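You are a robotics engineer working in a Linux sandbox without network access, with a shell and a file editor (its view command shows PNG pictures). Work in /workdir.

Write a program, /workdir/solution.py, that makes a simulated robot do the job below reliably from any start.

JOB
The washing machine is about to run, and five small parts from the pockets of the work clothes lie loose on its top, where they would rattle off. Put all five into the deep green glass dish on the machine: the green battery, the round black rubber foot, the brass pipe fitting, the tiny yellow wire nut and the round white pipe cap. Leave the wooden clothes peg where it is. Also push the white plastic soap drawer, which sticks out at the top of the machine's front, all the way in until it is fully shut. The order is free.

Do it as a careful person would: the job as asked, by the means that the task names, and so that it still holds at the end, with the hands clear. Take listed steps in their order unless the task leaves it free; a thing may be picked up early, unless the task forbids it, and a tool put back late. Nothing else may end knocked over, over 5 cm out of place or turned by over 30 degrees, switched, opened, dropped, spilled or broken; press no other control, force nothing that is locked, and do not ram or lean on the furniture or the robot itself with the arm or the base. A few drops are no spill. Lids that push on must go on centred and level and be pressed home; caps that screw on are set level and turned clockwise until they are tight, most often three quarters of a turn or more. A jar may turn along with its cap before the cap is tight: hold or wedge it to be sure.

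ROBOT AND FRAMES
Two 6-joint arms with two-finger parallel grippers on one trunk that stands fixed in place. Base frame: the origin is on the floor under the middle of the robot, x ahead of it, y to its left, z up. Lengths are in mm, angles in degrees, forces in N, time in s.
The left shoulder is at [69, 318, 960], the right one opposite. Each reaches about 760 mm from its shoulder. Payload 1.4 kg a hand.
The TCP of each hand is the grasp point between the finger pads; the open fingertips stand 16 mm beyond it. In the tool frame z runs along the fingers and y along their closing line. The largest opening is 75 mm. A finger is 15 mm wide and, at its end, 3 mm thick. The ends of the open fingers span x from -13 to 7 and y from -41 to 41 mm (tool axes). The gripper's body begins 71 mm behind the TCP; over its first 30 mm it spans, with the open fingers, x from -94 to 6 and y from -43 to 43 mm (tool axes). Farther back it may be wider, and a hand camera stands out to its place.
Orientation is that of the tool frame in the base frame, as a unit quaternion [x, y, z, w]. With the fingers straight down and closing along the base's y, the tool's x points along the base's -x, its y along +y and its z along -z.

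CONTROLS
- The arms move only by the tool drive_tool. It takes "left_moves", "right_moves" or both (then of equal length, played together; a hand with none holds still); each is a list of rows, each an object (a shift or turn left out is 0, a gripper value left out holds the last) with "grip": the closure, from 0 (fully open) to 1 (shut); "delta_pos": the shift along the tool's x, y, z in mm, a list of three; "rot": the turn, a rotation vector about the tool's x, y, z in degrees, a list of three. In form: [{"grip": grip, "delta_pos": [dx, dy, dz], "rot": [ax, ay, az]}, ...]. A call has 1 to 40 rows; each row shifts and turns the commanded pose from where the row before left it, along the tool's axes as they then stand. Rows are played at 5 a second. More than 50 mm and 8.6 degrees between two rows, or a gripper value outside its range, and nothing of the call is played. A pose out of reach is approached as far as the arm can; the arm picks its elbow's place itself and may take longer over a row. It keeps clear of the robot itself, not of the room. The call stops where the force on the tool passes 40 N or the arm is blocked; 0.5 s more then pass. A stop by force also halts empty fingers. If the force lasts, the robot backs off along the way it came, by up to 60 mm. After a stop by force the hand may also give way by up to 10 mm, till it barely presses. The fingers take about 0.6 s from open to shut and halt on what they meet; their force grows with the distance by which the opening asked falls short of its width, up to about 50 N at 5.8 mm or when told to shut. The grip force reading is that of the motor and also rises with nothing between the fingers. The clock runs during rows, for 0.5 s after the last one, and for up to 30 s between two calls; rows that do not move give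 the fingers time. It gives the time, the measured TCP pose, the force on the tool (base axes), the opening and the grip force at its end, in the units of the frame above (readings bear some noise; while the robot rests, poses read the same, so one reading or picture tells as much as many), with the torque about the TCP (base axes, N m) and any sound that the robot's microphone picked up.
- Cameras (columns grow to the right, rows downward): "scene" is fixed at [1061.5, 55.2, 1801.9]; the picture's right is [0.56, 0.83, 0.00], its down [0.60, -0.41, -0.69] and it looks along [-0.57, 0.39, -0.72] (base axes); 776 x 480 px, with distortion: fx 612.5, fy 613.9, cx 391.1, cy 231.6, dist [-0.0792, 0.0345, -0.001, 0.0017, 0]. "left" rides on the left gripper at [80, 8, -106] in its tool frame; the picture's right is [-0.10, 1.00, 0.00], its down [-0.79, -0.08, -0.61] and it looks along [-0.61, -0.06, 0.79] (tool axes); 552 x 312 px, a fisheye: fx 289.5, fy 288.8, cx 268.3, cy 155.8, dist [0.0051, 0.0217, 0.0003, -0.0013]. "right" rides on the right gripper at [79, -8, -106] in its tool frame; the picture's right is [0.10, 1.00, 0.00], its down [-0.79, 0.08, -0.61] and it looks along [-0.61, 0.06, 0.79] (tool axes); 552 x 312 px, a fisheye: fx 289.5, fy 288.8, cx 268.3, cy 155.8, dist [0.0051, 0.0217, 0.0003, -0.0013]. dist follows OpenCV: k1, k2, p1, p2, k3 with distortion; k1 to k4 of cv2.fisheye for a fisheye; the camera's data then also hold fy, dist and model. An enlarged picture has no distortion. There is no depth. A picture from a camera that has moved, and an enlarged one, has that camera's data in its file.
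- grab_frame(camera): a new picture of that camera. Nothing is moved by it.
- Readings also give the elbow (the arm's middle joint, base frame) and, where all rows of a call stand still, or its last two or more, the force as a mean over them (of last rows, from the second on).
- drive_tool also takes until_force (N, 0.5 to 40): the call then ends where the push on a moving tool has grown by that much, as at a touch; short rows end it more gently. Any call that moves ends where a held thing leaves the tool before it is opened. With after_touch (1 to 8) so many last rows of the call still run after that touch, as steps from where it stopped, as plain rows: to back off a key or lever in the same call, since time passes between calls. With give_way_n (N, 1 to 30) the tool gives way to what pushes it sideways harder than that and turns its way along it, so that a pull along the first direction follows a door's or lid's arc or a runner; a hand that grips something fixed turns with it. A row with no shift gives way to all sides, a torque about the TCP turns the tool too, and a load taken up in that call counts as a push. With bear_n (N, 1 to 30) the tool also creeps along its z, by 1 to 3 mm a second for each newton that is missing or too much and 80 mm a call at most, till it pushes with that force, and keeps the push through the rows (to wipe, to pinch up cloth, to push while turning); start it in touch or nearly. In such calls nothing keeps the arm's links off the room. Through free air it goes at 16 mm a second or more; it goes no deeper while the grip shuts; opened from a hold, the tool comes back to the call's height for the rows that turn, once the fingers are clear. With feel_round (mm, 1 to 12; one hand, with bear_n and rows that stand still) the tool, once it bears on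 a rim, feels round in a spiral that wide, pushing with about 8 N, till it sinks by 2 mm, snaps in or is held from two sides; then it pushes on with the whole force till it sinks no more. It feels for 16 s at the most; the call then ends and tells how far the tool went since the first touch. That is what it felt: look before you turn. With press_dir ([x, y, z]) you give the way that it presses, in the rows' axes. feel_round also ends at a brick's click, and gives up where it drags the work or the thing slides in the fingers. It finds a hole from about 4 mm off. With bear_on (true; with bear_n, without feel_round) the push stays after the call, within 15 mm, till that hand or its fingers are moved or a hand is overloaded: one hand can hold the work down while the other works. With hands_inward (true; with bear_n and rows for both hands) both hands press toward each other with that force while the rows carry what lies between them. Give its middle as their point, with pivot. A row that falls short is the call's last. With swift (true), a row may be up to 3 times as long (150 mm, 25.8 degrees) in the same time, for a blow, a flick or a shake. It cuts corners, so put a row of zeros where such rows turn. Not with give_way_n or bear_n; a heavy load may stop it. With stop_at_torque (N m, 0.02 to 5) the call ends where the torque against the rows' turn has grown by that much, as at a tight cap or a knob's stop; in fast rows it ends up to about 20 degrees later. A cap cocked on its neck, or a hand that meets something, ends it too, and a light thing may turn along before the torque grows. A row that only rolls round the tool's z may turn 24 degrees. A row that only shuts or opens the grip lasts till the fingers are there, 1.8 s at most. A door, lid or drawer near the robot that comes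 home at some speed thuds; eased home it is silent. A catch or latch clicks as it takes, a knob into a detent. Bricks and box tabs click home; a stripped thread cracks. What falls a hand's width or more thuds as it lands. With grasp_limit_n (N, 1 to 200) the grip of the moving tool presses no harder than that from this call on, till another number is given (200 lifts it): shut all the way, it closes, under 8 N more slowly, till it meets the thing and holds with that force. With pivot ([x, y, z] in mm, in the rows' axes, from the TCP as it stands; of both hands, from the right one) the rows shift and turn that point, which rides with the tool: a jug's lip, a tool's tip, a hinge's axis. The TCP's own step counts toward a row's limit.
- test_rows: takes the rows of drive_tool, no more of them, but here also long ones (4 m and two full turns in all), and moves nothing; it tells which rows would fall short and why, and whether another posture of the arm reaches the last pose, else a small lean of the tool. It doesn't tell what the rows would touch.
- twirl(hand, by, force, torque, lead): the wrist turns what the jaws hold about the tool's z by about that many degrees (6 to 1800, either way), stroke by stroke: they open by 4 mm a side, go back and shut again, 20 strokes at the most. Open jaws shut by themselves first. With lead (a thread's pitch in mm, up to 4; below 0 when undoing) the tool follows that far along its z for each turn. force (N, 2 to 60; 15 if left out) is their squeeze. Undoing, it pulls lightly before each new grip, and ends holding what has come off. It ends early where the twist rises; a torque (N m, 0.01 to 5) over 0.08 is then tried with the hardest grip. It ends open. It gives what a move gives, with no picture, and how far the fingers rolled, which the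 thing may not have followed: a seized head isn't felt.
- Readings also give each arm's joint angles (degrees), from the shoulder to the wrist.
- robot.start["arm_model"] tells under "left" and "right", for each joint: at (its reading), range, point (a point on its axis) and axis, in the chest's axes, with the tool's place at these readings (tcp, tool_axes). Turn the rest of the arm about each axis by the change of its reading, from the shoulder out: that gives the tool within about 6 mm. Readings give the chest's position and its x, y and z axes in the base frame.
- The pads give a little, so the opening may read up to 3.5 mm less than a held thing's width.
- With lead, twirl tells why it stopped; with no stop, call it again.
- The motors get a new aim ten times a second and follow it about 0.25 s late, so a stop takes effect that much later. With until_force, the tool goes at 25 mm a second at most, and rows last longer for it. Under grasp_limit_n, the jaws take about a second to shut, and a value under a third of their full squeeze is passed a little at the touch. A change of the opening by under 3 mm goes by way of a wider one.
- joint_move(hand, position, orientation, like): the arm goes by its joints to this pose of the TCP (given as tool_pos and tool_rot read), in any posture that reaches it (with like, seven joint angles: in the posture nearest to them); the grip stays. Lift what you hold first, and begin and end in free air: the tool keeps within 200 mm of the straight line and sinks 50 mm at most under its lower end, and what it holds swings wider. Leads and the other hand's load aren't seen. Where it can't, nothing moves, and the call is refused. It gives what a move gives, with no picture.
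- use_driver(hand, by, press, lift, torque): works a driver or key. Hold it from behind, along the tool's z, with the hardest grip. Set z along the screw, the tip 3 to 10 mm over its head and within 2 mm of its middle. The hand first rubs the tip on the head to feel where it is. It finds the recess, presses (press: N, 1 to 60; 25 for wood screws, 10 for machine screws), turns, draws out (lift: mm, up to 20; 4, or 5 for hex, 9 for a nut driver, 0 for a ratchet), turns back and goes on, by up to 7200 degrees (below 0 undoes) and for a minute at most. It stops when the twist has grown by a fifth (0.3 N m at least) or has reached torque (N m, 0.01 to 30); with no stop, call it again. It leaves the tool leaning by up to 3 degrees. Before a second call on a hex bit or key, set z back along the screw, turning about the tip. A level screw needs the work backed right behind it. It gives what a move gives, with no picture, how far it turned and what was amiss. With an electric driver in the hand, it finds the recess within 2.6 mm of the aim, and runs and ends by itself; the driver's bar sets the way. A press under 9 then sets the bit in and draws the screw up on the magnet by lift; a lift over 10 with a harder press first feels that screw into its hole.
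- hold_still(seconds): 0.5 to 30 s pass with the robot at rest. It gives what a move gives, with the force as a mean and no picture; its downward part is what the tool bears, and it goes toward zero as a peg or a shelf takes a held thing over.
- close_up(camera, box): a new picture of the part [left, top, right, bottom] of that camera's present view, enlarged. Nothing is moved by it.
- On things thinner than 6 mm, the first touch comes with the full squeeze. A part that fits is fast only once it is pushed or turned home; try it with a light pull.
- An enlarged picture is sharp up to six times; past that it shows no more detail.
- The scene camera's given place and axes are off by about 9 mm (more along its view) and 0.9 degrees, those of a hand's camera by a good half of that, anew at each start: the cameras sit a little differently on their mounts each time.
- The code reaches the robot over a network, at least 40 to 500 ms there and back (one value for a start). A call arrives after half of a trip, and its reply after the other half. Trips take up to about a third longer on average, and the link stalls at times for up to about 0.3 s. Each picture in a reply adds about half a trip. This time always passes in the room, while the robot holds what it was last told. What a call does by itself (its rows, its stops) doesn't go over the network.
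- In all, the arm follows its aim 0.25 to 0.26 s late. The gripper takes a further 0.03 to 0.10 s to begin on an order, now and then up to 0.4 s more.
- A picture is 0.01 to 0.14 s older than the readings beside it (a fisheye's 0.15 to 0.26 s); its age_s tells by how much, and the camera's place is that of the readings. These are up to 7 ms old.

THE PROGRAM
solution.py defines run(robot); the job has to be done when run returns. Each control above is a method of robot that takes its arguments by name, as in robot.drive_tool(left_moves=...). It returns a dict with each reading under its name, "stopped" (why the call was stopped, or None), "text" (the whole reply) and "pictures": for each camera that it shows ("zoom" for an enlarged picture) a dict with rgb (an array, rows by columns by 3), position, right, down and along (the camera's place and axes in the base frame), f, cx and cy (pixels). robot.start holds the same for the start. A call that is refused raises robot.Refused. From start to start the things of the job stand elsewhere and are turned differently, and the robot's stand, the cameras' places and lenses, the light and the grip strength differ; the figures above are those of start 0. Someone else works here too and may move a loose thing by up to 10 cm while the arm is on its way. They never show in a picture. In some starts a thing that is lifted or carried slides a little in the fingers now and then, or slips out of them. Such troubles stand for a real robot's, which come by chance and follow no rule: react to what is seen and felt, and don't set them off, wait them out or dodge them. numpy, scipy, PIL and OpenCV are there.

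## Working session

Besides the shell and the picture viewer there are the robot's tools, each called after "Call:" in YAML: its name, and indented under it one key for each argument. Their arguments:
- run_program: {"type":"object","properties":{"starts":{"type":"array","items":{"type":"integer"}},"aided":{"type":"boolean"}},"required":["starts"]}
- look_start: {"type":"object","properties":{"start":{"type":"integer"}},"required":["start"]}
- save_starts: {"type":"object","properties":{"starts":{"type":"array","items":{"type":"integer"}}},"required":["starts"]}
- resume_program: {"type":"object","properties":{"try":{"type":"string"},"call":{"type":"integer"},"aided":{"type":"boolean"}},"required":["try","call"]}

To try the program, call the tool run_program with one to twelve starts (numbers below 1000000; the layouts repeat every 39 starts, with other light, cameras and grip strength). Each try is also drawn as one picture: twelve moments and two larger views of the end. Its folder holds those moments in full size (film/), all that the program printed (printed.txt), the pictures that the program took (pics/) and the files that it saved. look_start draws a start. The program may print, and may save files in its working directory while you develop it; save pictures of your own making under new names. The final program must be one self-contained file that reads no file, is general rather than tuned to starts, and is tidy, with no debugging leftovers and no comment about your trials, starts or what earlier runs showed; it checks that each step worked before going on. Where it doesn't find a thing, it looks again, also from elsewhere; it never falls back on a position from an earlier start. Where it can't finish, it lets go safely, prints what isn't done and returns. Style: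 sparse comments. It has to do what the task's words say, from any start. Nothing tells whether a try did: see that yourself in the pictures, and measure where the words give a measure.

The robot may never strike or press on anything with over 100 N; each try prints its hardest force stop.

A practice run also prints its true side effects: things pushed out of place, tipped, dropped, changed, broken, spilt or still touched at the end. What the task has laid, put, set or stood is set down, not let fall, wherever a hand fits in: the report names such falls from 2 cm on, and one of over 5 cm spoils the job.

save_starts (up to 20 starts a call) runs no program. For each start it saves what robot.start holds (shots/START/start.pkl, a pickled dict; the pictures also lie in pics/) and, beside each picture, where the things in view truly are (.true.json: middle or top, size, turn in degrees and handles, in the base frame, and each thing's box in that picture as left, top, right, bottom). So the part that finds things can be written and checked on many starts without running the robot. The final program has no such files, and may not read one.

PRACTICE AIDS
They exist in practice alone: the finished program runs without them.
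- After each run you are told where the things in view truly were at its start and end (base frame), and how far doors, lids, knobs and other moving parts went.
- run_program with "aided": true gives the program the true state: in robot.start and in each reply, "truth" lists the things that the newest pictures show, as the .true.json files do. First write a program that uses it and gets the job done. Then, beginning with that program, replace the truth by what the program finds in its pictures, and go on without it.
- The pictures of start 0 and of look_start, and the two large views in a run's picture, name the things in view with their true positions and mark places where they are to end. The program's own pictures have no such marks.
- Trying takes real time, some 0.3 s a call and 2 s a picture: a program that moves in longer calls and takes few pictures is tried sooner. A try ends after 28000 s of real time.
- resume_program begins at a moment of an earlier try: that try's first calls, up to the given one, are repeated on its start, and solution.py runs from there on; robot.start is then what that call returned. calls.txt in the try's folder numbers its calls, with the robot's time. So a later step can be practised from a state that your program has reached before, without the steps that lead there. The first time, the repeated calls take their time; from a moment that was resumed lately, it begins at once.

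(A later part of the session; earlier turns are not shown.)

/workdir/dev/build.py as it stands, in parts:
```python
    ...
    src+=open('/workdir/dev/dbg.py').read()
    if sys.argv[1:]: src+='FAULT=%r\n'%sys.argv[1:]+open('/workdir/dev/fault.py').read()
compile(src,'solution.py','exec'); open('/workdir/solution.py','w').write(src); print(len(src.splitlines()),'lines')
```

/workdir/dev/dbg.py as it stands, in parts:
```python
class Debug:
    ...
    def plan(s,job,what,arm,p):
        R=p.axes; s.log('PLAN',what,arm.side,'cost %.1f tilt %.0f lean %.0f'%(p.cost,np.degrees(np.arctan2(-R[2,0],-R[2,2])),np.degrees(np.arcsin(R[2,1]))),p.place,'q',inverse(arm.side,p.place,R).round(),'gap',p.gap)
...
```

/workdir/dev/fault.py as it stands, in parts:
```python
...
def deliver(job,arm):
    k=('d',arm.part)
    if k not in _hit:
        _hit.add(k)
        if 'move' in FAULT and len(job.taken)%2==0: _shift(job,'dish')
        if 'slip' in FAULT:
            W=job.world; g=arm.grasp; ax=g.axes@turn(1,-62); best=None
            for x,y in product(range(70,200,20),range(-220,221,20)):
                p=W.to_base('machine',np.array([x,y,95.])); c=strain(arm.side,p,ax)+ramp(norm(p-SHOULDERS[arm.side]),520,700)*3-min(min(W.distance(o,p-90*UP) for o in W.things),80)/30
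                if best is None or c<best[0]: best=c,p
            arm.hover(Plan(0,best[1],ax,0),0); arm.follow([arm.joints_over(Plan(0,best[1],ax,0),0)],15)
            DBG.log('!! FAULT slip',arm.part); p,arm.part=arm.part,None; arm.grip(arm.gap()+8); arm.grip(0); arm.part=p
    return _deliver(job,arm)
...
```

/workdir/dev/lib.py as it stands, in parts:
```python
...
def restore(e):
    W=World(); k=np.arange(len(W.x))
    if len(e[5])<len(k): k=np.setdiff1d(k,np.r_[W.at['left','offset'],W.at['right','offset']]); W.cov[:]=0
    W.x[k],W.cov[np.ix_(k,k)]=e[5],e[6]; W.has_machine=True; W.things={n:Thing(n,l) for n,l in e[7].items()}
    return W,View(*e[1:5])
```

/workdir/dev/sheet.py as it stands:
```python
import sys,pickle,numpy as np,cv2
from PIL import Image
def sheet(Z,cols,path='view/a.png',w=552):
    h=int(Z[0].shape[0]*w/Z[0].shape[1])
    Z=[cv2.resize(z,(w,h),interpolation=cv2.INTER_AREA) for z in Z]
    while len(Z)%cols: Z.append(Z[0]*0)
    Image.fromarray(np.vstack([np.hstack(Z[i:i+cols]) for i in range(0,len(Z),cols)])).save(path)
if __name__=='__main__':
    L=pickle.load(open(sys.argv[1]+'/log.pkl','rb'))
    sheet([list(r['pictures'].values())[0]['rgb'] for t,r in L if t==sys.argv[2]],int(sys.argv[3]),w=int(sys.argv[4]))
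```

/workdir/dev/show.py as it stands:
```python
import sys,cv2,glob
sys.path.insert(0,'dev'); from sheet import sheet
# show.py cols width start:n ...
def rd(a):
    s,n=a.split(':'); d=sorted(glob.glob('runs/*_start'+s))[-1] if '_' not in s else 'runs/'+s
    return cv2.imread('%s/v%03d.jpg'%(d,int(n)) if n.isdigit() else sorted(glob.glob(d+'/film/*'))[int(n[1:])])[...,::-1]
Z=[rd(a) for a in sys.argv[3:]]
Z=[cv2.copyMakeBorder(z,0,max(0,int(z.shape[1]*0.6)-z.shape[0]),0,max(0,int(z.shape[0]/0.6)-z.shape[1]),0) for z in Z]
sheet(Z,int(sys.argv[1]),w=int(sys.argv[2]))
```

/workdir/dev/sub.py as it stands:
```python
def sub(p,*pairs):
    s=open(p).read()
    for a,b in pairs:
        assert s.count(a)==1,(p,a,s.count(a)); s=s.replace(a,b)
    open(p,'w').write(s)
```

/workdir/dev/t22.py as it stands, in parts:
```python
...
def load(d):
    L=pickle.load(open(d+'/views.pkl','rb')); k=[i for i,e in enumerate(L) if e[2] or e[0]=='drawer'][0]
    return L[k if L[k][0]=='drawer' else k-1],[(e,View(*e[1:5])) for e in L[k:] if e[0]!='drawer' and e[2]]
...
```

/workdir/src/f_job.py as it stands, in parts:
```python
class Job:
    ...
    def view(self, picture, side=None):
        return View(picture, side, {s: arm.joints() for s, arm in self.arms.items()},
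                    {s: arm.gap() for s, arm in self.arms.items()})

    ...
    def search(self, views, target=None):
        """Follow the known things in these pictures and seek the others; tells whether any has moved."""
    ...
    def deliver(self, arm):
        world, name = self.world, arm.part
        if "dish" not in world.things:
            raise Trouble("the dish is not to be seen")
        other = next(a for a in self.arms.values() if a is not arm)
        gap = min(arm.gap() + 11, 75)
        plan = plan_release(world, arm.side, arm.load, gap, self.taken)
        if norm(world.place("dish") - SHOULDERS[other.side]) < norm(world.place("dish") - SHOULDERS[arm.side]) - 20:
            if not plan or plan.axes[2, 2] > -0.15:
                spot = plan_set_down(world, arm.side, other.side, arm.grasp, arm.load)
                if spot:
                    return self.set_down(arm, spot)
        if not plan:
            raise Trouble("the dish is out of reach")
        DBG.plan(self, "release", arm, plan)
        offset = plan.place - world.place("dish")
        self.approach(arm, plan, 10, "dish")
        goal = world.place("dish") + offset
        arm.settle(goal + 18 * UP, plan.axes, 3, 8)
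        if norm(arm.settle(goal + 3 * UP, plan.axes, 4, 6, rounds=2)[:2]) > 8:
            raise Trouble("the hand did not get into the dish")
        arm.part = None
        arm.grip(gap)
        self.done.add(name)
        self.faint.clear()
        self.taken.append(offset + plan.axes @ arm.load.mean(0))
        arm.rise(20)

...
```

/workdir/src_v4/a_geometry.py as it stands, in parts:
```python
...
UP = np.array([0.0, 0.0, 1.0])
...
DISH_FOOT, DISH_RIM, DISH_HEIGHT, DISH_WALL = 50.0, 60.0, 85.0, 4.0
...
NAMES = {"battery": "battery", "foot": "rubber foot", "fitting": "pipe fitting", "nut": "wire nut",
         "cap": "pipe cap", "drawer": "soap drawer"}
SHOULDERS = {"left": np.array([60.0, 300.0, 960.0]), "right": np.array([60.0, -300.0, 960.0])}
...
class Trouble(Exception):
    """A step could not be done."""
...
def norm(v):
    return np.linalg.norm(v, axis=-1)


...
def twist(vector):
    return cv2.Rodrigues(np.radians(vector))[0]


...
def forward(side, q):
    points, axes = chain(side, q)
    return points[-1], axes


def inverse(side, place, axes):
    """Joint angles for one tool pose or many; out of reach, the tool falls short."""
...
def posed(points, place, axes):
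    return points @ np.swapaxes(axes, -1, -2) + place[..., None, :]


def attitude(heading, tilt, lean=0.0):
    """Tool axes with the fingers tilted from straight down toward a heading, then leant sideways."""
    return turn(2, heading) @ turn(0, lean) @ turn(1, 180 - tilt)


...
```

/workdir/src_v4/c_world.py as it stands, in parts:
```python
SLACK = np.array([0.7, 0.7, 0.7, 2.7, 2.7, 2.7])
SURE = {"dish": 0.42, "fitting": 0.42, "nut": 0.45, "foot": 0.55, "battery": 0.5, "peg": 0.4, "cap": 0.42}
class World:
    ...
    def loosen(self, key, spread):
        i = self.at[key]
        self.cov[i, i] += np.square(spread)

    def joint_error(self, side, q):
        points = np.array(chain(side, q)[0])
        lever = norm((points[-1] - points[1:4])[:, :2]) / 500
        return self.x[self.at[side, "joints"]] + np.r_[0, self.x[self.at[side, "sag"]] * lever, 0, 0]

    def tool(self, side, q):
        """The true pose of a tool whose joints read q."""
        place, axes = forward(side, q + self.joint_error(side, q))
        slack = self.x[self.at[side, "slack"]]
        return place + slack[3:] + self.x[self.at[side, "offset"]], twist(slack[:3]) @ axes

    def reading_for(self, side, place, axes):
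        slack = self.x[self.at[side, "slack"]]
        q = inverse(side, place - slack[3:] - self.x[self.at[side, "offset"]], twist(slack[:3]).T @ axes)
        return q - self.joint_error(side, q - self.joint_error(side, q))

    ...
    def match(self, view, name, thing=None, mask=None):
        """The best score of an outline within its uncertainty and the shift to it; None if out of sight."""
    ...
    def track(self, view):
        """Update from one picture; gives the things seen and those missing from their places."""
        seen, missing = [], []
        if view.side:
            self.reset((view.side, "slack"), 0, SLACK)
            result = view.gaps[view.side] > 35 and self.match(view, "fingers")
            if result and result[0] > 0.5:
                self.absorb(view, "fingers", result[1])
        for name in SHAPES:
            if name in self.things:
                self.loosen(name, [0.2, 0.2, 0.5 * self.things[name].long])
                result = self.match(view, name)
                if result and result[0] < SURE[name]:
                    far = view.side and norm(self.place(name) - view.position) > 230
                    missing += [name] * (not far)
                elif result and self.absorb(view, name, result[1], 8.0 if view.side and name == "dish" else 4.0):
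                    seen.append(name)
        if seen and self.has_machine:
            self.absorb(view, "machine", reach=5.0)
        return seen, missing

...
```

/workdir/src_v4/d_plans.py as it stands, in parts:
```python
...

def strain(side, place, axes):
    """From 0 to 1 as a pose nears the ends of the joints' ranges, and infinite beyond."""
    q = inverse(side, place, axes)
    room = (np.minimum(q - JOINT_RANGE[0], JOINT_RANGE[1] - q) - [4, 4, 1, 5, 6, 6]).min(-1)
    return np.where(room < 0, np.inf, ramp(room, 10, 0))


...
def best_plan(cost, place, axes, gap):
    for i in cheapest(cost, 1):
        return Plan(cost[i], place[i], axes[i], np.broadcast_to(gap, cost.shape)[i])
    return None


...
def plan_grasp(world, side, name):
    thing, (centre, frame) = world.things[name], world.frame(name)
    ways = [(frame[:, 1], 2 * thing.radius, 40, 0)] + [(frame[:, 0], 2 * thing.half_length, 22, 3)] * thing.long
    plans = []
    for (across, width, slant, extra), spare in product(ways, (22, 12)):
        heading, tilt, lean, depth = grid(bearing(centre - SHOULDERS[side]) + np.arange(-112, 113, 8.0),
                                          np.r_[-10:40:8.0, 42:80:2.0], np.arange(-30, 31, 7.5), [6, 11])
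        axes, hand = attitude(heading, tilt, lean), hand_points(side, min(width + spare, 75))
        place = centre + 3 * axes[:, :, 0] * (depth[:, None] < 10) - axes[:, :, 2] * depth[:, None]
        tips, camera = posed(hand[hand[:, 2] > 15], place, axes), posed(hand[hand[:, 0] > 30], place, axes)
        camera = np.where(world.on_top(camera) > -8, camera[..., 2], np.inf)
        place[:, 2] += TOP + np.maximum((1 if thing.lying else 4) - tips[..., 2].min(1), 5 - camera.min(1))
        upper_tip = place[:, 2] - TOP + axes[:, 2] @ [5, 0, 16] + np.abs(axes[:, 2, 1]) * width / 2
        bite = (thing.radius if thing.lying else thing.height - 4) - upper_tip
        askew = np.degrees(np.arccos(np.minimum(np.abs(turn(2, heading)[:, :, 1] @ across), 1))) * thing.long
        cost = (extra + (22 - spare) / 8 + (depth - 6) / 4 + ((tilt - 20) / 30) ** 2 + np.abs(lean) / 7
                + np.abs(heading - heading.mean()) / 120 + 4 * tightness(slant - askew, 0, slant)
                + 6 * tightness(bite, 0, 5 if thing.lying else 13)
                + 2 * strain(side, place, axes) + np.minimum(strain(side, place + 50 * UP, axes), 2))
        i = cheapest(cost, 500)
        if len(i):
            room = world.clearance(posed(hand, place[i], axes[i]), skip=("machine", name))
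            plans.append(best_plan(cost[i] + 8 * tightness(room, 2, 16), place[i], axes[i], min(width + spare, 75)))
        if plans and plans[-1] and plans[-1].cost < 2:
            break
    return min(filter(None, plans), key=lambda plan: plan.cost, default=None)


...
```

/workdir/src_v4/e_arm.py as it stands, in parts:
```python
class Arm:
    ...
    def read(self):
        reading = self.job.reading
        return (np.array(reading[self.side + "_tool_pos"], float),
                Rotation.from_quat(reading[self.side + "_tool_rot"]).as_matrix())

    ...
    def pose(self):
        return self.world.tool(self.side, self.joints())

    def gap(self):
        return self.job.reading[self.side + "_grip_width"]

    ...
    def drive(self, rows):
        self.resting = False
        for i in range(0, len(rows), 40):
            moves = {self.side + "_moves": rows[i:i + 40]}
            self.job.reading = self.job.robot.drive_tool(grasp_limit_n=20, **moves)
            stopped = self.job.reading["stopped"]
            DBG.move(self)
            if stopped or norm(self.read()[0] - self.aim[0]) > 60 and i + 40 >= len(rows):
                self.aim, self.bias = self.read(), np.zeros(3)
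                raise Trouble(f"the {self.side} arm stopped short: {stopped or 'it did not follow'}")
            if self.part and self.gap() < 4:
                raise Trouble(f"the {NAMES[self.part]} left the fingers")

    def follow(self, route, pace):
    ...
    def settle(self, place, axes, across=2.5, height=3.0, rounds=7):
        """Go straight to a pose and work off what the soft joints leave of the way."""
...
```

```bash
cd /workdir && cat > dev/t25.py <<'E'
exec(open('/workdir/dev/lib.py').read())
for f in sorted(glob.glob('runs/01[4-9]*/views.pkl')):
    L=pickle.load(open(f,'rb')); e=[e for e in L if e[2]][-1]; W,_=restore(e); s=e[2]
    W.x[W.at[s,'slack']]=0; out=[]
    for tilt,z in ((76,947),(60,868)):
        ax=attitude(0,tilt); lim=[]
        for est in (0,1):
            for r in range(600,780):
                p=SHOULDERS[s]+[r,0,z-960]
                q=W.reading_for(s,p,ax) if est else inverse(s,p,ax)
                q2=inverse(s,p-W.x[W.at[s,'offset']],ax) if est else q
                if min(q[2],q2[2])<34.1: break
            lim.append(r)
        out.append(lim[1]-lim[0])
    print(f[5:-10],s,out,W.joint_error(s,np.array([0,65,44,-5,0,0.])),W.x[W.at[s,'offset']])
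E
python dev/t25.py
```

```text
014_start100014 right [0, 0] [ 0.3  0.4 -0.6  0.3  0.1 -6.7] [0. 0. 0.]
014_start1004 right [0, 0] [ 0.3  0.6 -1.1  0.6  0.2 -0.3] [0. 0. 0.]
014_start2032 right [0, 0] [-0.2 -0.5  0.9  0.3 -0.4 -2.8] [0. 0. 0.]
014_start3010 right [0, 0] [ 0.5  0.3  0.2  1.9  1.1 -4.6] [0. 0. 0.]
014_start4025 right [0, 0] [ 0.6  0.1 -0.2 -0.4 -1.9 -2.4] [0. 0. 0.]
014_start5002 right [-1, -1] [-0.3 -0.7  1.4  2.5  0.4  1.2] [0. 0. 0.]
014_start70018 right [0, 0] [ 0.3  0.6 -0.5  1.8  0.3 -1.3] [0. 0. 0.]
014_start80043 left [0, 0] [ 0.1  0.4 -0.1  1.3  1.9  0.3] [0. 0. 0.]
014_start90029 right [0, 0] [-0.2  0.1  0.5  3.9 -0.9 -1. ] [0. 0. 0.]
015_start11 right [0, 0] [ 0.1  0.5  0.  -0.9  0.5 -0.7] [0. 0. 0.]
015_start41 right [0, 0] [ 0.1  0.1 -0.1  1.9 -0.1  0.3] [0. 0. 0.]
015_start60 right [0, 0] [ 1.1  0.3 -0.6 -1.4  3.2 -2.4] [0. 0. 0.]
015_start61 right [0, 0] [-0.2  0.1  0.5  2.  -1.2 -3.9] [0. 0. 0.]
017_start11 right [-7, -7] [-0.   0.6 -0.5 -0.6  0.3 -1. ] [-7.1 -1.3 -0.3]
017_start41 right [-2, -3] [ 0.4 -0.  -0.1  2.2  0.1  0.7] [-2.8 -6.9 -0.2]
017_start61 right [5, 5] [ 0.3  0.2 -0.4  2.9 -1.  -3.6] [ 4.7 -3.1 -2.1]
017_start62 left [11, 11] [-0.4  0.4 -0.1  4.3 -3.   2.2] [11.2  0.1 -1.8]
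018_start66 left [3, 3] [-0.5  0.2 -0.2  2.2 -3.3 -1.8] [ 2.7 -0.9 -1.3]
018_start67 right [-15, -15] [ 0.2  0.  -0.3 -2.2  1.   0.4] [-15.   -3.3  -1.5]
018_start69 right [0, 0] [-0.8 -0.1  0.   1.7 -1.6  3.2] [-0.5 -3.7 -1.5]
019_start70 right [-14, -14] [ 0.3  0.8 -1.6 -4.1  0.6  2.4] [-14.3   0.5  -1.2]
019_start71 right [-3, -3] [-0.3 -0.2  0.2 -0.8  1.3  2.7] [-3.5  3.1  0.5]
019_start73 right [2, 2] [0.4 0.6 0.4 4.  2.3 0.3] [2.3 4.2 0.4]
```

```bash
cd /workdir && cp -r src src_v5 && python - <<'E'
import re
exec(open('dev/sub.py').read())
sub('src/c_world.py',
('''    def tool(self, side, q):
        """The true pose of a tool whose joints read q."""
        place, axes = forward(side, q + self.joint_error(side, q))
        slack = self.x[self.at[side, "slack"]]
        return place + slack[3:] + self.x[self.at[side, "offset"]], twist(slack[:3]) @ axes
''','''    def offset(self, side):
        return self.x[self.at[side, "offset"]]

    def tool(self, side, q):
        """The true pose of a tool whose joints read q."""
        place, axes = forward(side, q + self.joint_error(side, q))
        slack = self.x[self.at[side, "slack"]]
        return place + slack[3:] + self.offset(side), twist(slack[:3]) @ axes
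'''),
('place - slack[3:] - self.x[self.at[side, "offset"]]','place - slack[3:] - self.offset(side)'))
s=open('src/d_plans.py').read()
s=s.replace('strain(side,','strain(world, side,').replace('q = inverse(side, place, axes)\n    room','q = inverse(side, place - world.offset(side), axes)\n    room')
open('src/d_plans.py','w').write(s)
sub('src/d_plans.py',
('np.arange(-30, 31, 7.5), [6, 11])','np.arange(-30, 31, 7.5), [6, 11, 15])'),
('(depth - 6) / 4 + ((tilt','((depth - 6) / 4.7) ** 4 + ((tilt'),
('''    cost = norm(spots - SHOULDERS[other]) / 15 + 2 * strain(world, side, place, axes) + strain(world, side, place + 50 * UP, axes)
''','''    cost = (norm(spots - SHOULDERS[other]) / 15 + 2 * strain(world, side, place, axes)
            + strain(world, side, place + 50 * UP, axes))
'''),
('''    return best_plan(np.abs(off_axis - 22) / 4 + norm(sight) / 100 + strain(world, side, place, axes), place, axes, 75)
''','''    cost = np.abs(off_axis - 22) / 4 + norm(sight) / 100 + strain(world, side, place, axes)
    return best_plan(cost, place, axes, 75)
'''))
sub('src/f_job.py',
('''        if norm(arm.settle(goal + 3 * UP, plan.axes, 4, 6, rounds=2)[:2]) > 8:
            raise Trouble("the hand did not get into the dish")
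        arm.part = None
''','''        arm.settle(goal + 3 * UP, plan.axes, 4, 6, rounds=2)
        hanging = posed(arm.load, *arm.pose()).mean(0) - world.place("dish")
        if norm(hanging[:2]) > DISH_FOOT - DISH_WALL:
            raise Trouble("the hand did not get into the dish")
        arm.part = None
'''),
('self.taken.append(offset + plan.axes @ arm.load.mean(0))','self.taken.append(hanging)'))
s=open('dev/fault.py').read().replace('strain(arm.side','strain(W,arm.side'); open('dev/fault.py','w').write(s)
E
python dev/build.py; awk 'length>120{print FILENAME": "FNR": "length}' src/*.py; grep -n -E "^PLAN|!!|LOST \{|GONE|FOUND" runs/019_start73/dbg.txt | cut -c1-230 | head -90
```

```text
1366 lines
src/a_geometry.py: 31: 121
src/c_world.py: 364: 121
9:  FOUND [('foot', '', [354.0, -584.0, 0.0]), ('peg', '', [548.0, -843.0, 316.0]), ('cap', '', [557.0, -425.0, 0.0]), ('battery', 'L', [394.0, -698.0, 17.0]), ('fitting', '', [633.0, -500.0, 0.0]), ('nut', '', [657.0, -533.0, 0.0
13:PLAN push 100.5 right cost 0.7 tilt 70 lean 0 [ 443.1 -325.8  801.4] q [ 15.  32. 145. -51.  55.  31.] gap 0
42:PLAN cap right cost 0.0 tilt 22 lean 0 [ 553.  -429.9  871.5] q [-15.  46.  65.  47.  -0.  -0.] gap 51.6
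63:!! FAULT slip cap
66:PLAN release right cost 67.6 tilt 52 lean 0 [ 609.7 -648.2  917. ] q [-32.  55.  51.  22.  -0.  -0.] gap 11.0
68:!! the pipe cap left the fingers
70:!! the right arm stopped short: it did not follow
76:  FOUND [('cap', '', [223.0, -621.0, 0.0])] LOST set()
77:PLAN foot right cost 0.0 tilt 22 lean 0 [ 351.3 -586.9  871.5] q [-45.  23. 102.  33.   0.   0.] gap 51.6
98:!! FAULT slip foot
101:PLAN release right cost 66.4 tilt 52 lean 0 [ 609.  -649.5  917. ] q [-32.  55.  51.  22.   0.   0.] gap 11.0
103:!! the rubber foot left the fingers
105:!! the right arm stopped short: it did not follow
112:  FOUND [('foot', 'L', [352.0, -462.0, 319.0])] LOST set()
113:PLAN cap right cost 0.0 tilt 22 lean 0 [ 218.2 -617.8  871.5] q [-64.  13. 116.  29.   0.   0.] gap 51.6
135:PLAN release right cost 77.2 tilt 48 lean 0 [ 599.7 -644.7  926. ] q [-33.  56.  45.  31.  -0.  -0.] gap 40.3
152:PLAN foot right cost 0.1 tilt 22 lean 0 [ 347.8 -459.4  868.5] q [-28.   8. 123.  28.   3.   8.] gap 51.6
169:PLAN release right cost 83.2 tilt 52 lean 0 [ 609.9 -650.8  926. ] q [-33.  56.  48.  24.   0.  -0.] gap 39.3
186:PLAN fitting right cost 0.5 tilt 42 lean 0 [ 626.9 -504.   870.6] q [-20.  51.  63.  24.  -0.   0.] gap 51.0
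210:!! FAULT slip fitting
213:PLAN release right cost 78.0 tilt 44 lean 0 [ 584.1 -635.1  926. ] q [-33.  55.  45.  36.   0.  -0.] gap 11.2
215:!! the pipe fitting left the fingers
241:PLAN nut right cost 0.9 tilt 48 lean 0 [ 651.  -536.1  869.9] q [-22.  56.  58.  18.  -0.  -0.] gap 37.6
247:  look 64 right ['dish'] GONE ['nut'] slack [-0.5  0.1 -0.3  4.1  6.4 -0.5] mount [ 1.3  3.3 -1.1]
253:  look 66 right ['dish'] GONE ['nut'] slack [ 0.1 -0.5 -0.6 -0.4  7.1 -1.3] mount [ 1.4  3.4 -1.1]
254:  FOUND [('nut', '', [644.0, -529.0, 0.0])] LOST {'nut'}
255:!! things on the top are not where they were
259:  look 68 None ['dish', 'battery', 'peg'] GONE ['nut']
261:  look 70 None ['dish', 'peg'] GONE ['nut']
262:  FOUND [('nut', '', [657.0, -539.0, 0.0])] LOST {'nut'}
282:PLAN nut right cost 0.9 tilt 48 lean 0 [ 651.  -536.3  869.9] q [-22.  56.  58.  18.   0.   0.] gap 37.6
288:  look 83 right ['dish'] GONE ['nut'] slack [-0.4 -0.1 -0.6  0.1  6.9 -0.5] mount [ 1.5  3.6 -1.1]
294:  look 85 right ['dish'] GONE ['nut'] slack [-0.  -0.4 -0.6 -0.2  6.1 -0.3] mount [ 1.5  3.6 -1.1]
295:  FOUND [('nut', '', [653.0, -532.0, 0.0])] LOST {'nut'}
296:!! things on the top are not where they were
300:  look 87 None ['dish', 'battery', 'peg'] GONE ['nut']
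302:  look 89 None ['dish', 'peg'] GONE ['nut']
303:  FOUND [('nut', '', [657.0, -539.0, 0.0])] LOST {'nut'}
310:PLAN battery right cost 0.9 tilt 38 lean 0 [ 388.7 -706.9  867.9] q [-58.  52.  57.  57. -36. -67.] gap 36.2
336:!! FAULT slip battery
339:PLAN release right cost 69.6 tilt 44 lean 0 [ 583.3 -634.1  929. ] q [-33.  54.  46.  36.   0.   0.] gap 11.0
341:!! the battery left the fingers
355:PLAN nut right cost 0.9 tilt 48 lean 0 [ 651.1 -536.8  869.9] q [-22.  56.  58.  18.  -0.  -0.] gap 37.6
361:  look 109 right ['dish'] GONE ['nut'] slack [-0.5  0.1 -0.3  2.8  5.2 -0.6] mount [ 1.1  3.4 -1.3]
369:  look 111 right ['dish'] GONE ['nut'] slack [ 0.  -0.4 -0.6 -0.6  5.6 -0.6] mount [ 1.1  3.5 -1.3]
370:  FOUND [('nut', '', [653.0, -532.0, 0.0])] LOST {'nut'}
371:!! things on the top are not where they were
375:  look 113 None ['dish', 'peg'] GONE ['nut']
384:PLAN nut right cost 0.9 tilt 48 lean 0 [ 653.2 -533.   869.9] q [-21.  56.  57.  18.   0.  -0.] gap 37.6
410:!! FAULT slip nut
413:PLAN release right cost 71.1 tilt 44 lean 0 [ 584.8 -635.6  926. ] q [-33.  55.  45.  36.   0.   0.] gap 11.3
415:!! the wire nut left the fingers
422:  FOUND [('nut', 'L', [227.0, -728.0, 279.0])] LOST set()
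429:PLAN nut right cost 0.1 tilt 22 lean 0 [ 226.1 -722.7  868.5] q [-68.  33.  88.  38.   3.   8.] gap 37.6
449:PLAN release right cost 72.7 tilt 44 lean 0 [ 585.5 -635.3  929. ] q [-33.  55.  44.  37.   0.   0.] gap 24.2
```

```bash
cd /workdir && sed -n 56,72p runs/019_start73/dbg.txt | cut -c1-200; sed -n 241,256p runs/019_start73/dbg.txt | cut -c1-200; python dev/show.py 2 800 73:64 73:66 73:65 73:67
```

```text
   miss [-1.4 -0.7 -2.3] bias [-0.7 -0.8 -2.1]
    mv r 94.6 [ 568.9 -436.   877. ] err [1.6 2.  0.3] F [-3.8  2.3 -0.2] g 28.8 
  gap 28.8
    mv r 96.8 [ 567.6 -434.6  942.5] err [-0.1  2.1  2.1] F [-5.8  1.  -1.7] g 28.8 
    mv r 106.2 [ 301.6 -658.8  968.5] err [ 48.4 -20.2  -6.1] F [ 1.9 -2.7 -0.9] g 28.8 
    mv r 108.7 [ 255.7 -639.5  973. ] err [ 2.5 -0.9 -1.6] F [-0.3 -1.4  0.5] g 28.5 
    mv r 110.6 [ 255.5 -639.5  958.5] err [ 2.2 -0.6  1.7] F [ 0.5 -1.8 -2.4] g 28.5 
!! FAULT slip cap
    mv r 112.2 [ 255.2 -639.4  958.3] err [ 1.9 -0.5  1.5] F [ 1.  -1.2  0. ] g 36.3 
    mv r 115.5 [ 255.  -639.5  958.1] err [ 1.7 -0.6  1.3] F [ 0.2 -0.2  0.3] g 0.0 
PLAN release right cost 67.6 tilt 52 lean 0 [ 609.7 -648.2  917. ] q [-32.  55.  51.  22.  -0.  -0.] gap 11.0
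    mv r 124.9 [ 588.8 -692.9 1019.7] err [-29.1 -35.2  13.9] F [-7.9  6.1 -2.7] g 0.0 
!! the pipe cap left the fingers
    mv r 135.8 [ 158.8 -460.9 1037.4] err [-35.9 -47.9 -22.4] F [ 1.3 -0.4  2.2] g 0.0 
!! the right arm stopped short: it did not follow
    mv r 139.4 [ 192.5 -411.5 1056.4] err [-2.2  1.5 -3.4] F [-0.8 -0.5 -3.2] g 0.0 
  look 12 None ['dish', 'foot', 'battery'] 
PLAN nut right cost 0.9 tilt 48 lean 0 [ 651.  -536.1  869.9] q [-22.  56.  58.  18.  -0.  -0.] gap 37.6
    mv r 424.6 [ 521.8 -478.7  982.8] err [ -1.3   0.7 -12. ] F [-1.2  0.3 -1.8] g 42.1 
    mv r 429.0 [ 661.8 -537.6  992.8] err [-1.1  2.4 -1.9] F [-9.7  4.2 -3.1] g 37.4 
  look 62 right ['dish']  slack [-0.1 -0.1 -0.   1.1  2.7  0.1] mount [ 1.4  3.5 -1.1]
  look 63 None ['dish', 'nut', 'peg'] 
    mv r 431.8 [ 662.2 -542.5  940.3] err [-0.7  2.3  1.6] F [-6.6  3.8  0.5] g 37.4 
  look 64 right ['dish'] GONE ['nut'] slack [-0.5  0.1 -0.3  4.1  6.4 -0.5] mount [ 1.3  3.3 -1.1]
  look 65 None ['nut', 'peg'] 
    mv r 434.6 [ 658.6 -547.2  905.7] err [-1.   2.6 -7.6] F [ 4.2 -1.1  1. ] g 37.4 
   miss [ 1.3 -2.6  7.3] bias [0. 0. 0.]
    mv r 435.8 [ 658.  -547.6  907.3] err [-2.2  3.4 -9.7] F [-5.3  2.4 -1.1] g 37.4 
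   miss [ 1.9 -2.2  5.7] bias [ 0.7 -1.3  3.7]
  look 66 right ['dish'] GONE ['nut'] slack [ 0.1 -0.5 -0.6 -0.4  7.1 -1.3] mount [ 1.4  3.4 -1.1]
  FOUND [('nut', '', [644.0, -529.0, 0.0])] LOST {'nut'}
!! things on the top are not where they were
    mv r 438.4 [ 656.8 -546.9  951.5] err [-1.2  1.7 -5. ] F [-7.   3.9 -1.3] g 37.4 
```

View /workdir/view/a.png

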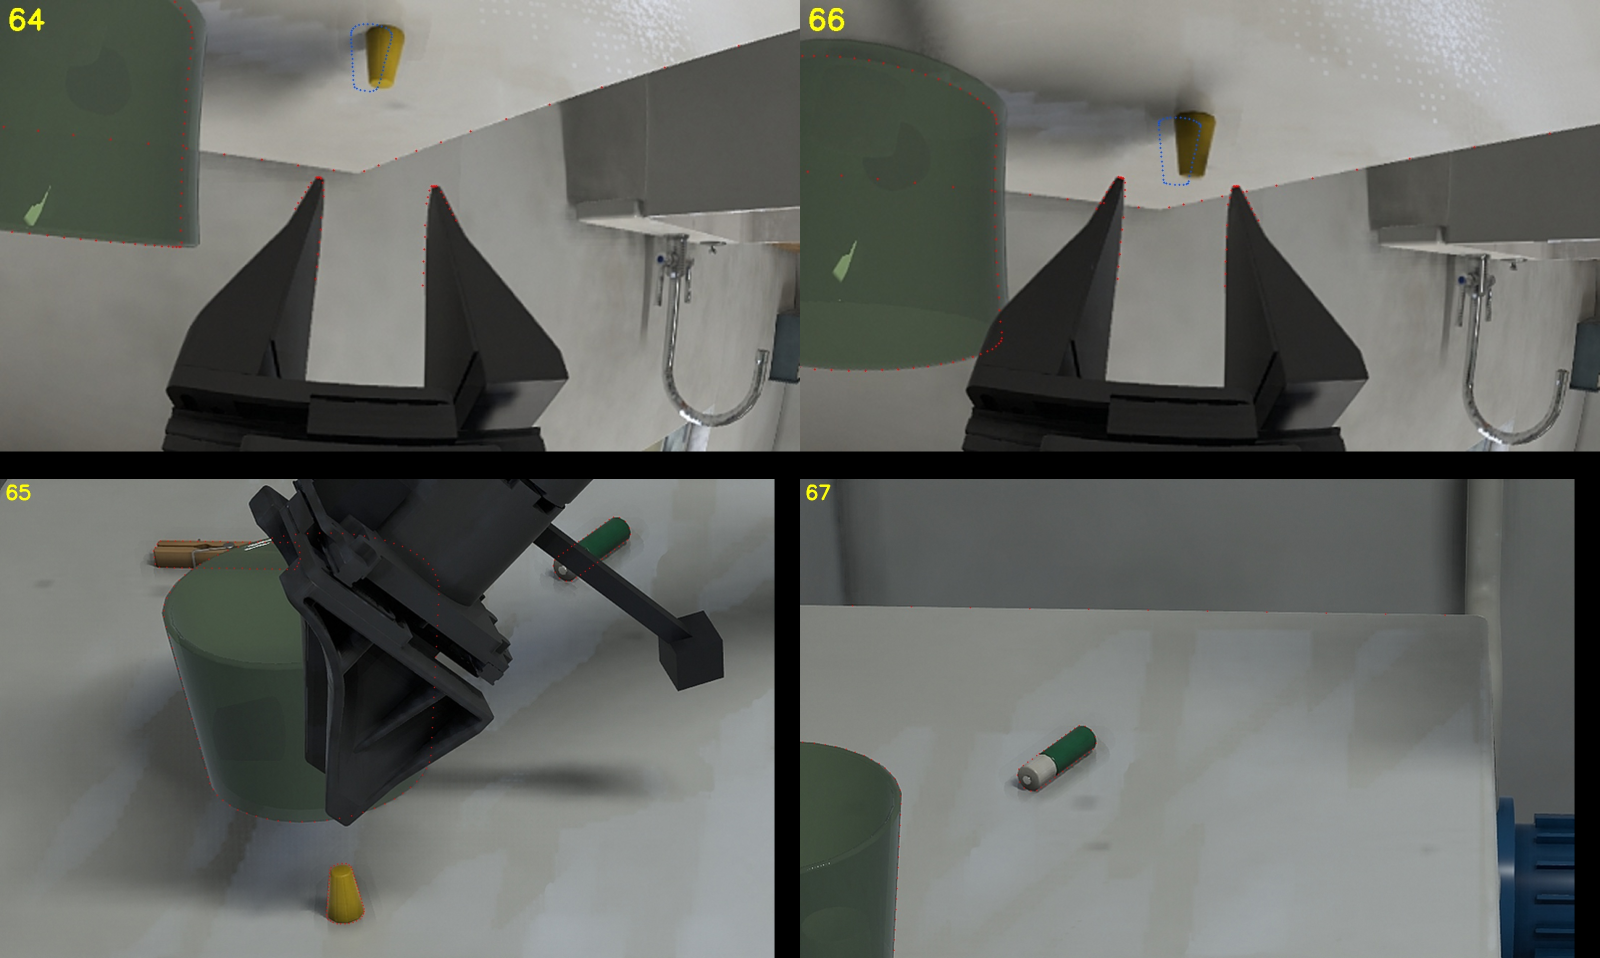

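```bash
cd /workdir && python - <<'E'
import glob,re,numpy as np
for d in sorted(glob.glob('runs/01[4-9]*')):
    L=open(d+'/dbg.txt').read().split('\n'); out=[]; prev=None
    for l in L:
        m=re.search(r'mv (.) ([\d.]+) \[(.*?)\] err \[(.*?)\]',l)
        if m:
            e=np.array(m[4].split(),float); p=np.array(m[3].split(),float)
            if np.hypot(*e[:2])>14: out.append('%s %s->%s e%s'%(m[2],prev.round().astype(int).tolist() if prev is not None else '',(p-e).round().astype(int).tolist(),e.round().astype(int).tolist()))
            prev=p
    print(d,len(out),out[:3])
E
```

```text
runs/014_start100014 2 ['68.9 [550, 91, 806]->[568, 92, 804] e[-17, 0, 2]', '70.3 [551, 91, 805]->[572, 92, 804] e[-21, -1, 1]']
runs/014_start1004 6 ['100.2 [456, -324, 804]->[465, -336, 802] e[-9, 11, 2]', '101.2 [456, -325, 804]->[469, -340, 802] e[-12, 14, 2]', '275.1 [150, -452, 1064]->[355, -228, 931] e[6, -18, 19]']
runs/014_start2032 3 ['62.4 [551, 89, 806]->[569, 90, 804] e[-18, 0, 2]', '63.4 [551, 90, 806]->[574, 90, 804] e[-22, 0, 2]', '232.8 [756, -102, 976]->[195, -413, 1060] e[18, -8, 6]']
runs/014_start3010 1 ['62.9 [458, -324, 807]->[469, -339, 807] e[-11, 14, 0]']
runs/014_start4025 7 ['69.8 [522, -114, 805]->[536, -122, 815] e[-13, 8, -10]', '71.2 [523, -114, 805]->[539, -125, 815] e[-16, 10, -10]', '72.5 [523, -115, 804]->[543, -129, 815] e[-20, 14, -10]']
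runs/014_start5002 4 ['61.9 [596, 95, 817]->[611, 94, 813] e[-15, 1, 4]', '63.0 [596, 95, 816]->[616, 94, 813] e[-19, 1, 3]', '64.1 [597, 95, 816]->[621, 94, 813] e[-24, 1, 3]']
runs/014_start70018 2 ['86.2 [484, -366, 804]->[494, -376, 805] e[-10, 9, 0]', '87.4 [484, -367, 804]->[498, -380, 805] e[-14, 12, -1]']
runs/014_start80043 2 ['61.5 [380, 396, 808]->[391, 406, 808] e[-11, -10, -2]', '62.4 [380, 396, 806]->[394, 410, 808] e[-15, -13, -4]']
runs/014_start90029 7 ['64.0 [448, -324, 815]->[459, -339, 815] e[-11, 14, 0]', '263.9 [91, -474, 1060]->[404, -276, 941] e[-2, -50, 10]', '282.7 [447, -324, 811]->[462, -336, 812] e[-14, 11, -1]']
runs/015_start11 3 ['72.3 [424, -361, 799]->[435, -373, 798] e[-11, 12, 0]', '373.1 [503, -781, 954]->[509, -769, 919] e[-2, -15, 34]', '374.6 [506, -784, 953]->[507, -769, 919] e[-1, -16, 34]']
runs/015_start41 12 ['74.9 [575, -29, 801]->[588, -40, 819] e[-11, 10, -18]', '76.0 [577, -31, 801]->[592, -44, 819] e[-11, 9, -18]', '77.0 [580, -34, 801]->[595, -48, 819] e[-12, 10, -18]']
runs/015_start60 2 ['61.0 [559, 32, 795]->[577, 31, 792] e[-17, 2, 2]', '62.0 [560, 33, 795]->[582, 31, 792] e[-22, 2, 2]']
runs/015_start61 3 ['60.9 [519, -108, 806]->[533, -120, 820] e[-13, 12, -14]', '61.9 [520, -108, 806]->[536, -124, 820] e[-16, 15, -14]', '62.8 [520, -109, 806]->[540, -128, 820] e[-20, 18, -14]']
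runs/017_start11 3 ['73.7 [422, -362, 795]->[436, -371, 796] e[-13, 8, -1]', '75.1 [422, -362, 795]->[439, -374, 796] e[-17, 12, -2]', '76.6 [423, -363, 794]->[443, -378, 796] e[-20, 15, -2]']
runs/017_start41 8 ['74.4 [575, -28, 799]->[588, -40, 816] e[-10, 10, -17]', '75.5 [578, -30, 799]->[591, -44, 816] e[-10, 10, -17]', '76.5 [581, -34, 799]->[595, -47, 816] e[-11, 10, -16]']
runs/017_start61 4 ['59.8 [521, -106, 803]->[531, -118, 809] e[-11, 11, -6]', '60.7 [521, -107, 803]->[535, -122, 809] e[-14, 14, -7]', '61.7 [521, -108, 803]->[538, -126, 809] e[-17, 17, -7]']
runs/017_start62 2 ['65.8 [385, 472, 809]->[397, 482, 811] e[-12, -10, -2]', '67.0 [385, 472, 809]->[400, 486, 811] e[-15, -13, -3]']
runs/018_start66 2 ['64.4 [383, 471, 799]->[398, 481, 801] e[-15, -10, -2]', '65.5 [383, 471, 798]->[401, 484, 801] e[-18, -13, -4]']
runs/018_start67 1 ['61.6 [460, -328, 788]->[474, -341, 788] e[-14, 12, 0]']
runs/018_start69 2 ['58.0 [548, 41, 807]->[564, 42, 805] e[-15, 0, 2]', '59.0 [548, 41, 807]->[568, 42, 805] e[-20, 0, 2]']
runs/019_start70 8 ['64.6 [564, 29, 785]->[578, 30, 782] e[-14, -1, 3]', '65.8 [564, 29, 786]->[583, 30, 782] e[-19, -1, 3]', '106.9 [581, -108, 909]->[684, -370, 978] e[16, 32, -14]']
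runs/019_start71 7 ['57.7 [556, 137, 796]->[571, 135, 794] e[-14, 4, 2]', '58.7 [557, 139, 796]->[576, 135, 794] e[-19, 6, 1]', '59.6 [557, 141, 795]->[581, 135, 794] e[-24, 7, 1]']
runs/019_start73 14 ['65.0 [452, -322, 813]->[461, -334, 812] e[-9, 11, 0]', '66.2 [452, -324, 812]->[465, -338, 813] e[-13, 14, 0]', '106.2 [568, -435, 942]->[253, -639, 975] e[48, -20, -6]']
```

```bash
cd /workdir && cat dev/t22.py; cat dev/t18.py; head -c 1500 runs/019_start73/calls.txt
```

```text
exec(open('/workdir/dev/lib.py').read())
class W2(World):
    def __init__(s,J,S,tip,base):
        spreads = {"scene": [0.7, 0.7, 0.7, 8, 8, 8], "machine": [0] * 3, **{name: [0] * 3 for name in SHAPES}}
        for side in SHOULDERS:
            spreads[side, "joints"] = J; spreads[side, "sag"] = list(S)+list(tip)+list(base)
            spreads[side, "mount"] = [0.5, 0.5, 0.5, 4, 4, 4]; spreads[side, "slack"] = SLACK
        ends = np.cumsum([len(x) for x in spreads.values()])
        s.at = {key: np.arange(end - len(x), end) for (key, x), end in zip(spreads.items(), ends)}
        s.x = np.zeros(ends[-1]); s.cov = np.diag(np.concatenate(list(spreads.values())) ** 2.0)
        s.things = {}; s.has_machine = True; s.battery_votes = 0.0
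    def tool(s,side,q):
        points = np.array(chain(side, q)[0]); lever = norm((points[-1] - points[1:4])[:, :2]) / 500
        g=s.x[s.at[side,'sag']]
        place, axes = forward(side, q + s.x[s.at[side, "joints"]] + np.r_[0, g[:3] * lever, 0, 0])
        slack = s.x[s.at[side, "slack"]]
        return place + slack[3:]+g[6:9], twist(slack[:3]) @ axes@twist(g[3:6])
M={'now':([1,1.5,2.5,3,2.5,2.5],[1,1,1],[0]*3,[0]*3),
   'tip':([1,1.5,2.5,3,2.5,2.5],[1,1,1],[3,3,0],[0]*3),
   'base':([1,1.5,2.5,3,2.5,2.5],[1,1,1],[0]*3,[10]*3),
   'wide':([2,4,6,6,3,3],[3,3,3],[0]*3,[0]*3),
   'all':([2,3,4,4,3,3],[2,2,2],[3,3,0],[8]*3)}
exec(open('dev/models.py').read())
def load(d):
    L=pickle.load(open(d+'/views.pkl','rb')); k=[i for i,e in enumerate(L) if e[2] or e[0]=='drawer'][0]
    return L[k if L[k][0]=='drawer' else k-1],[(e,View(*e[1:5])) for e in L[k:] if e[0]!='drawer' and e[2]]
fix='fix' in sys.argv
for s in sys.argv[1].split(','):
    d=sorted(glob.glob('runs/*_start'+s))[-1]; T={}
    for f in glob.glob('shots/%s/pics/*.true.json'%s):
        J=json.load(open(f))
        for t in (J['things'] if isinstance(J,dict) else J): T[t['name'].split()[-1].replace('nipple','fitting')]=t
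    e0,V=load(d)
    for m in sys.argv[2].split(','):
        W=W2(*M[m]); n=W.at['left','joints'][0]; W.x[:n]=e0[5][:n]; W.cov[:n,:n]=e0[6][:n,:n]; W.things={k:Thing(k,l) for k,l in e0[7].items()}
        if s=='65': del W.things['cap']
        E=[];ns=0
        for k,(e,v) in enumerate(V):
            for nme in list(W.things):
                if nme not in e[7]: del W.things[nme]
            rel=lambda:W.tool(v.side,v.joints[v.side])[0]-W.place('dish')
            W.reset((v.side,'slack'),0,SLACK); p=rel(); ns+=len(W.track(v)[0]); E.append(rel()-p)
            if fix and k==0:
                for nme in W.things:
                    if nme in T and nme!='peg':
                        i=W.at[nme][:2]; K=W.cov[:,i]@np.linalg.inv(W.cov[np.ix_(i,i)]+np.eye(2)); W.x+=K@(np.array(T[nme]['centre'][:2])-W.x[i]); W.cov-=K@W.cov[i]
        E=np.array(E[2:]); h=v.side
        print(s,m.ljust(4),ns,'rms',np.sqrt((E**2).mean(0)),'dish',(W.place('dish')-T['dish']['centre'])[:2].round(),'J',W.x[W.at[h,'joints']],W.x[W.at[h,'sag']],flush=True)
import glob,json,re,sys,numpy as np,ast
for d in sorted(sum([glob.glob('runs/%s_*'%a) for a in sys.argv[1:]],[])):
    if not glob.glob(d+'/dbg.txt'): continue
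    s=int(d.split('start')[1]); T={}
    for f in glob.glob('shots/%d/pics/*.true.json'%(s%39)):
        J=json.load(open(f))
        for t in (J['things'] if isinstance(J,dict) else J): T[t['name'].split()[-1].replace('nipple','fitting')]=np.array(t['centre'])
    L=open(d+'/dbg.txt').read().split('\n'); F={}
    for l in L:
        if l.startswith('  FOUND'):
            for n,ly,p in ast.literal_eval(l[8:l.index(' LOST')]): F.setdefault(n,np.array(p))
    D={n:(F[n]-T[n])[:2] for n in F if n in T}; m=np.median(list(D.values()),0)
    g=[];cur=None
    for l in L:
        if l.startswith('  gap'): cur=[float(l.split()[1])]; g.append(cur)
        elif cur is not None and l.startswith('    mv'):
            v=float(re.search(r' g ([-0-9.]+)',l).group(1))
            if v>cur[0]+6: cur=None
            else: cur.append(v)
    print(d[5:],'max dev %.0f'%max(np.linalg.norm(v-m) for v in D.values()),len(D),' '.join('%.1f'%(c[-1]-c[0]) for c in g))
1 2.4 s drive_tool
2 8.4 s drive_tool
3 10.4 s drive_tool
4 16.6 s drive_tool
5 16.9 s close_up
6 17.3 s close_up
7 17.8 s close_up
8 18.3 s close_up
9 18.8 s grab_frame
10 23.9 s close_up
11 31.6 s drive_tool
12 31.9 s grab_frame
13 39.0 s drive_tool
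14 47.0 s drive_tool
15 47.3 s grab_frame
16 48.8 s drive_tool
17 53.2 s drive_tool
18 56.8 s drive_tool
19 58.0 s drive_tool
20 59.2 s drive_tool
21 60.4 s drive_tool
22 61.5 s drive_tool
23 62.7 s drive_tool
24 63.9 s drive_tool
25 65.0 s drive_tool
26 66.2 s drive_tool
27 68.4 s drive_tool
28 71.8 s drive_tool
29 74.8 s drive_tool
30 82.8 s drive_tool
31 83.0 s grab_frame
32 83.5 s close_up
33 85.1 s drive_tool
34 85.4 s grab_frame
35 85.8 s close_up
36 87.8 s drive_tool
37 88.1 s grab_frame
38 90.0 s drive_tool
39 91.2 s drive_tool
40 94.6 s drive_tool
41 96.8 s drive_tool
42 106.2 s drive_tool
43 108.7 s drive_tool
44 110.6 s drive_tool
45 112.2 s drive_tool
46 115.5 s drive_tool
47 124.9 s drive_tool
48 127.2 s hold_still
49 135.8 s drive_tool
50 139.4 s drive_tool
51 139.7 s close_up
52 140.1 s close_up
53 140.6 s close_up
54 141.1 s close_up
55 141.6 s grab_frame
56 147.2 s drive_tool
57 152.9 s drive_tool
58 153.2 s grab_frame
59 153.7 s close_up
60 155.3 s drive_tool
61 155.6 s grab_frame
62 156.1 s close_up
63 158.2 s drive_tool
64 158.4 s grab_frame
65 160.6 s drive_tool
66 161.8 s drive_tool
67 164.7 s drive_tool
68 167.4 s drive_tool
69 176.8 s drive_tool
70 179.3 s drive_tool
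71 180.5 s drive_tool
72 182.1 s drive
```

```bash
cd /workdir && python - <<'E'
exec(open('dev/sub.py').read())
sub('src/e_arm.py',
('''            if self.part and self.gap() < 4:
                raise Trouble(f"the {NAMES[self.part]} left the fingers")
''','''        if self.part and self.gap() < 4:
            raise Trouble(f"the {NAMES[self.part]} left the fingers")
'''))
sub('src/c_world.py',
('''                result = self.match(view, name)
                if result and result[0] < SURE[name]:
''','''                result = self.match(view, name)
                if result and result[0] < SURE[name] and view.side and seen == ["dish"]:
                    # The edge of the glass is too vague to rule out another thing on its own.
                    self.loosen((view.side, "slack"), SLACK)
                    result = self.match(view, name)
                if result and result[0] < SURE[name]:
'''))
E
cat > solution.py <<'E'
import numpy as np
from scipy.spatial.transform import Rotation
def run(robot):
    def pose(r): return np.array(r['right_tool_pos']),Rotation.from_quat(r['right_tool_rot']).as_matrix()
    def go(rows,**k):
        r=robot.drive_tool(right_moves=rows,**k); print(r['t'],r['right_tool_pos'],Rotation.from_quat(r['right_tool_rot']).as_euler('xyz',degrees=True).round(1),r['right_grip_width'],r['stopped']); return r
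    p,R=pose(robot.start); print(p)
    g=robot.start['right_grip_width']
    step=(np.array([-22,0,0])@R).tolist()
    r=go([{'delta_pos':(np.array([0,0,-6])@R).tolist(),'grip':1},{},{},{},{}],grasp_limit_n=1)
    r=go([{'delta_pos':step}]*3,grasp_limit_n=1)
    print(r['text'][:500])
    if not r['stopped']:
        r=go([{'delta_pos':(np.array([0,0,25])@R).tolist(),'grip':1-(g+1.5)/75}]*6,grasp_limit_n=1)
        print(r['text'][:500])
    for i in range(2): r=go([{},{},{}])
    p,R=pose(r)
    r=go([{'delta_pos':(np.array([0,0,20])@R).tolist()}]*3+[{'delta_pos':(np.array([-20,0,0])@R).tolist()}]*5+[{}])
    print('expected',p+[-100,0,60])
    raise SystemExit('experiment only')
E
```

```text
(no output)
```

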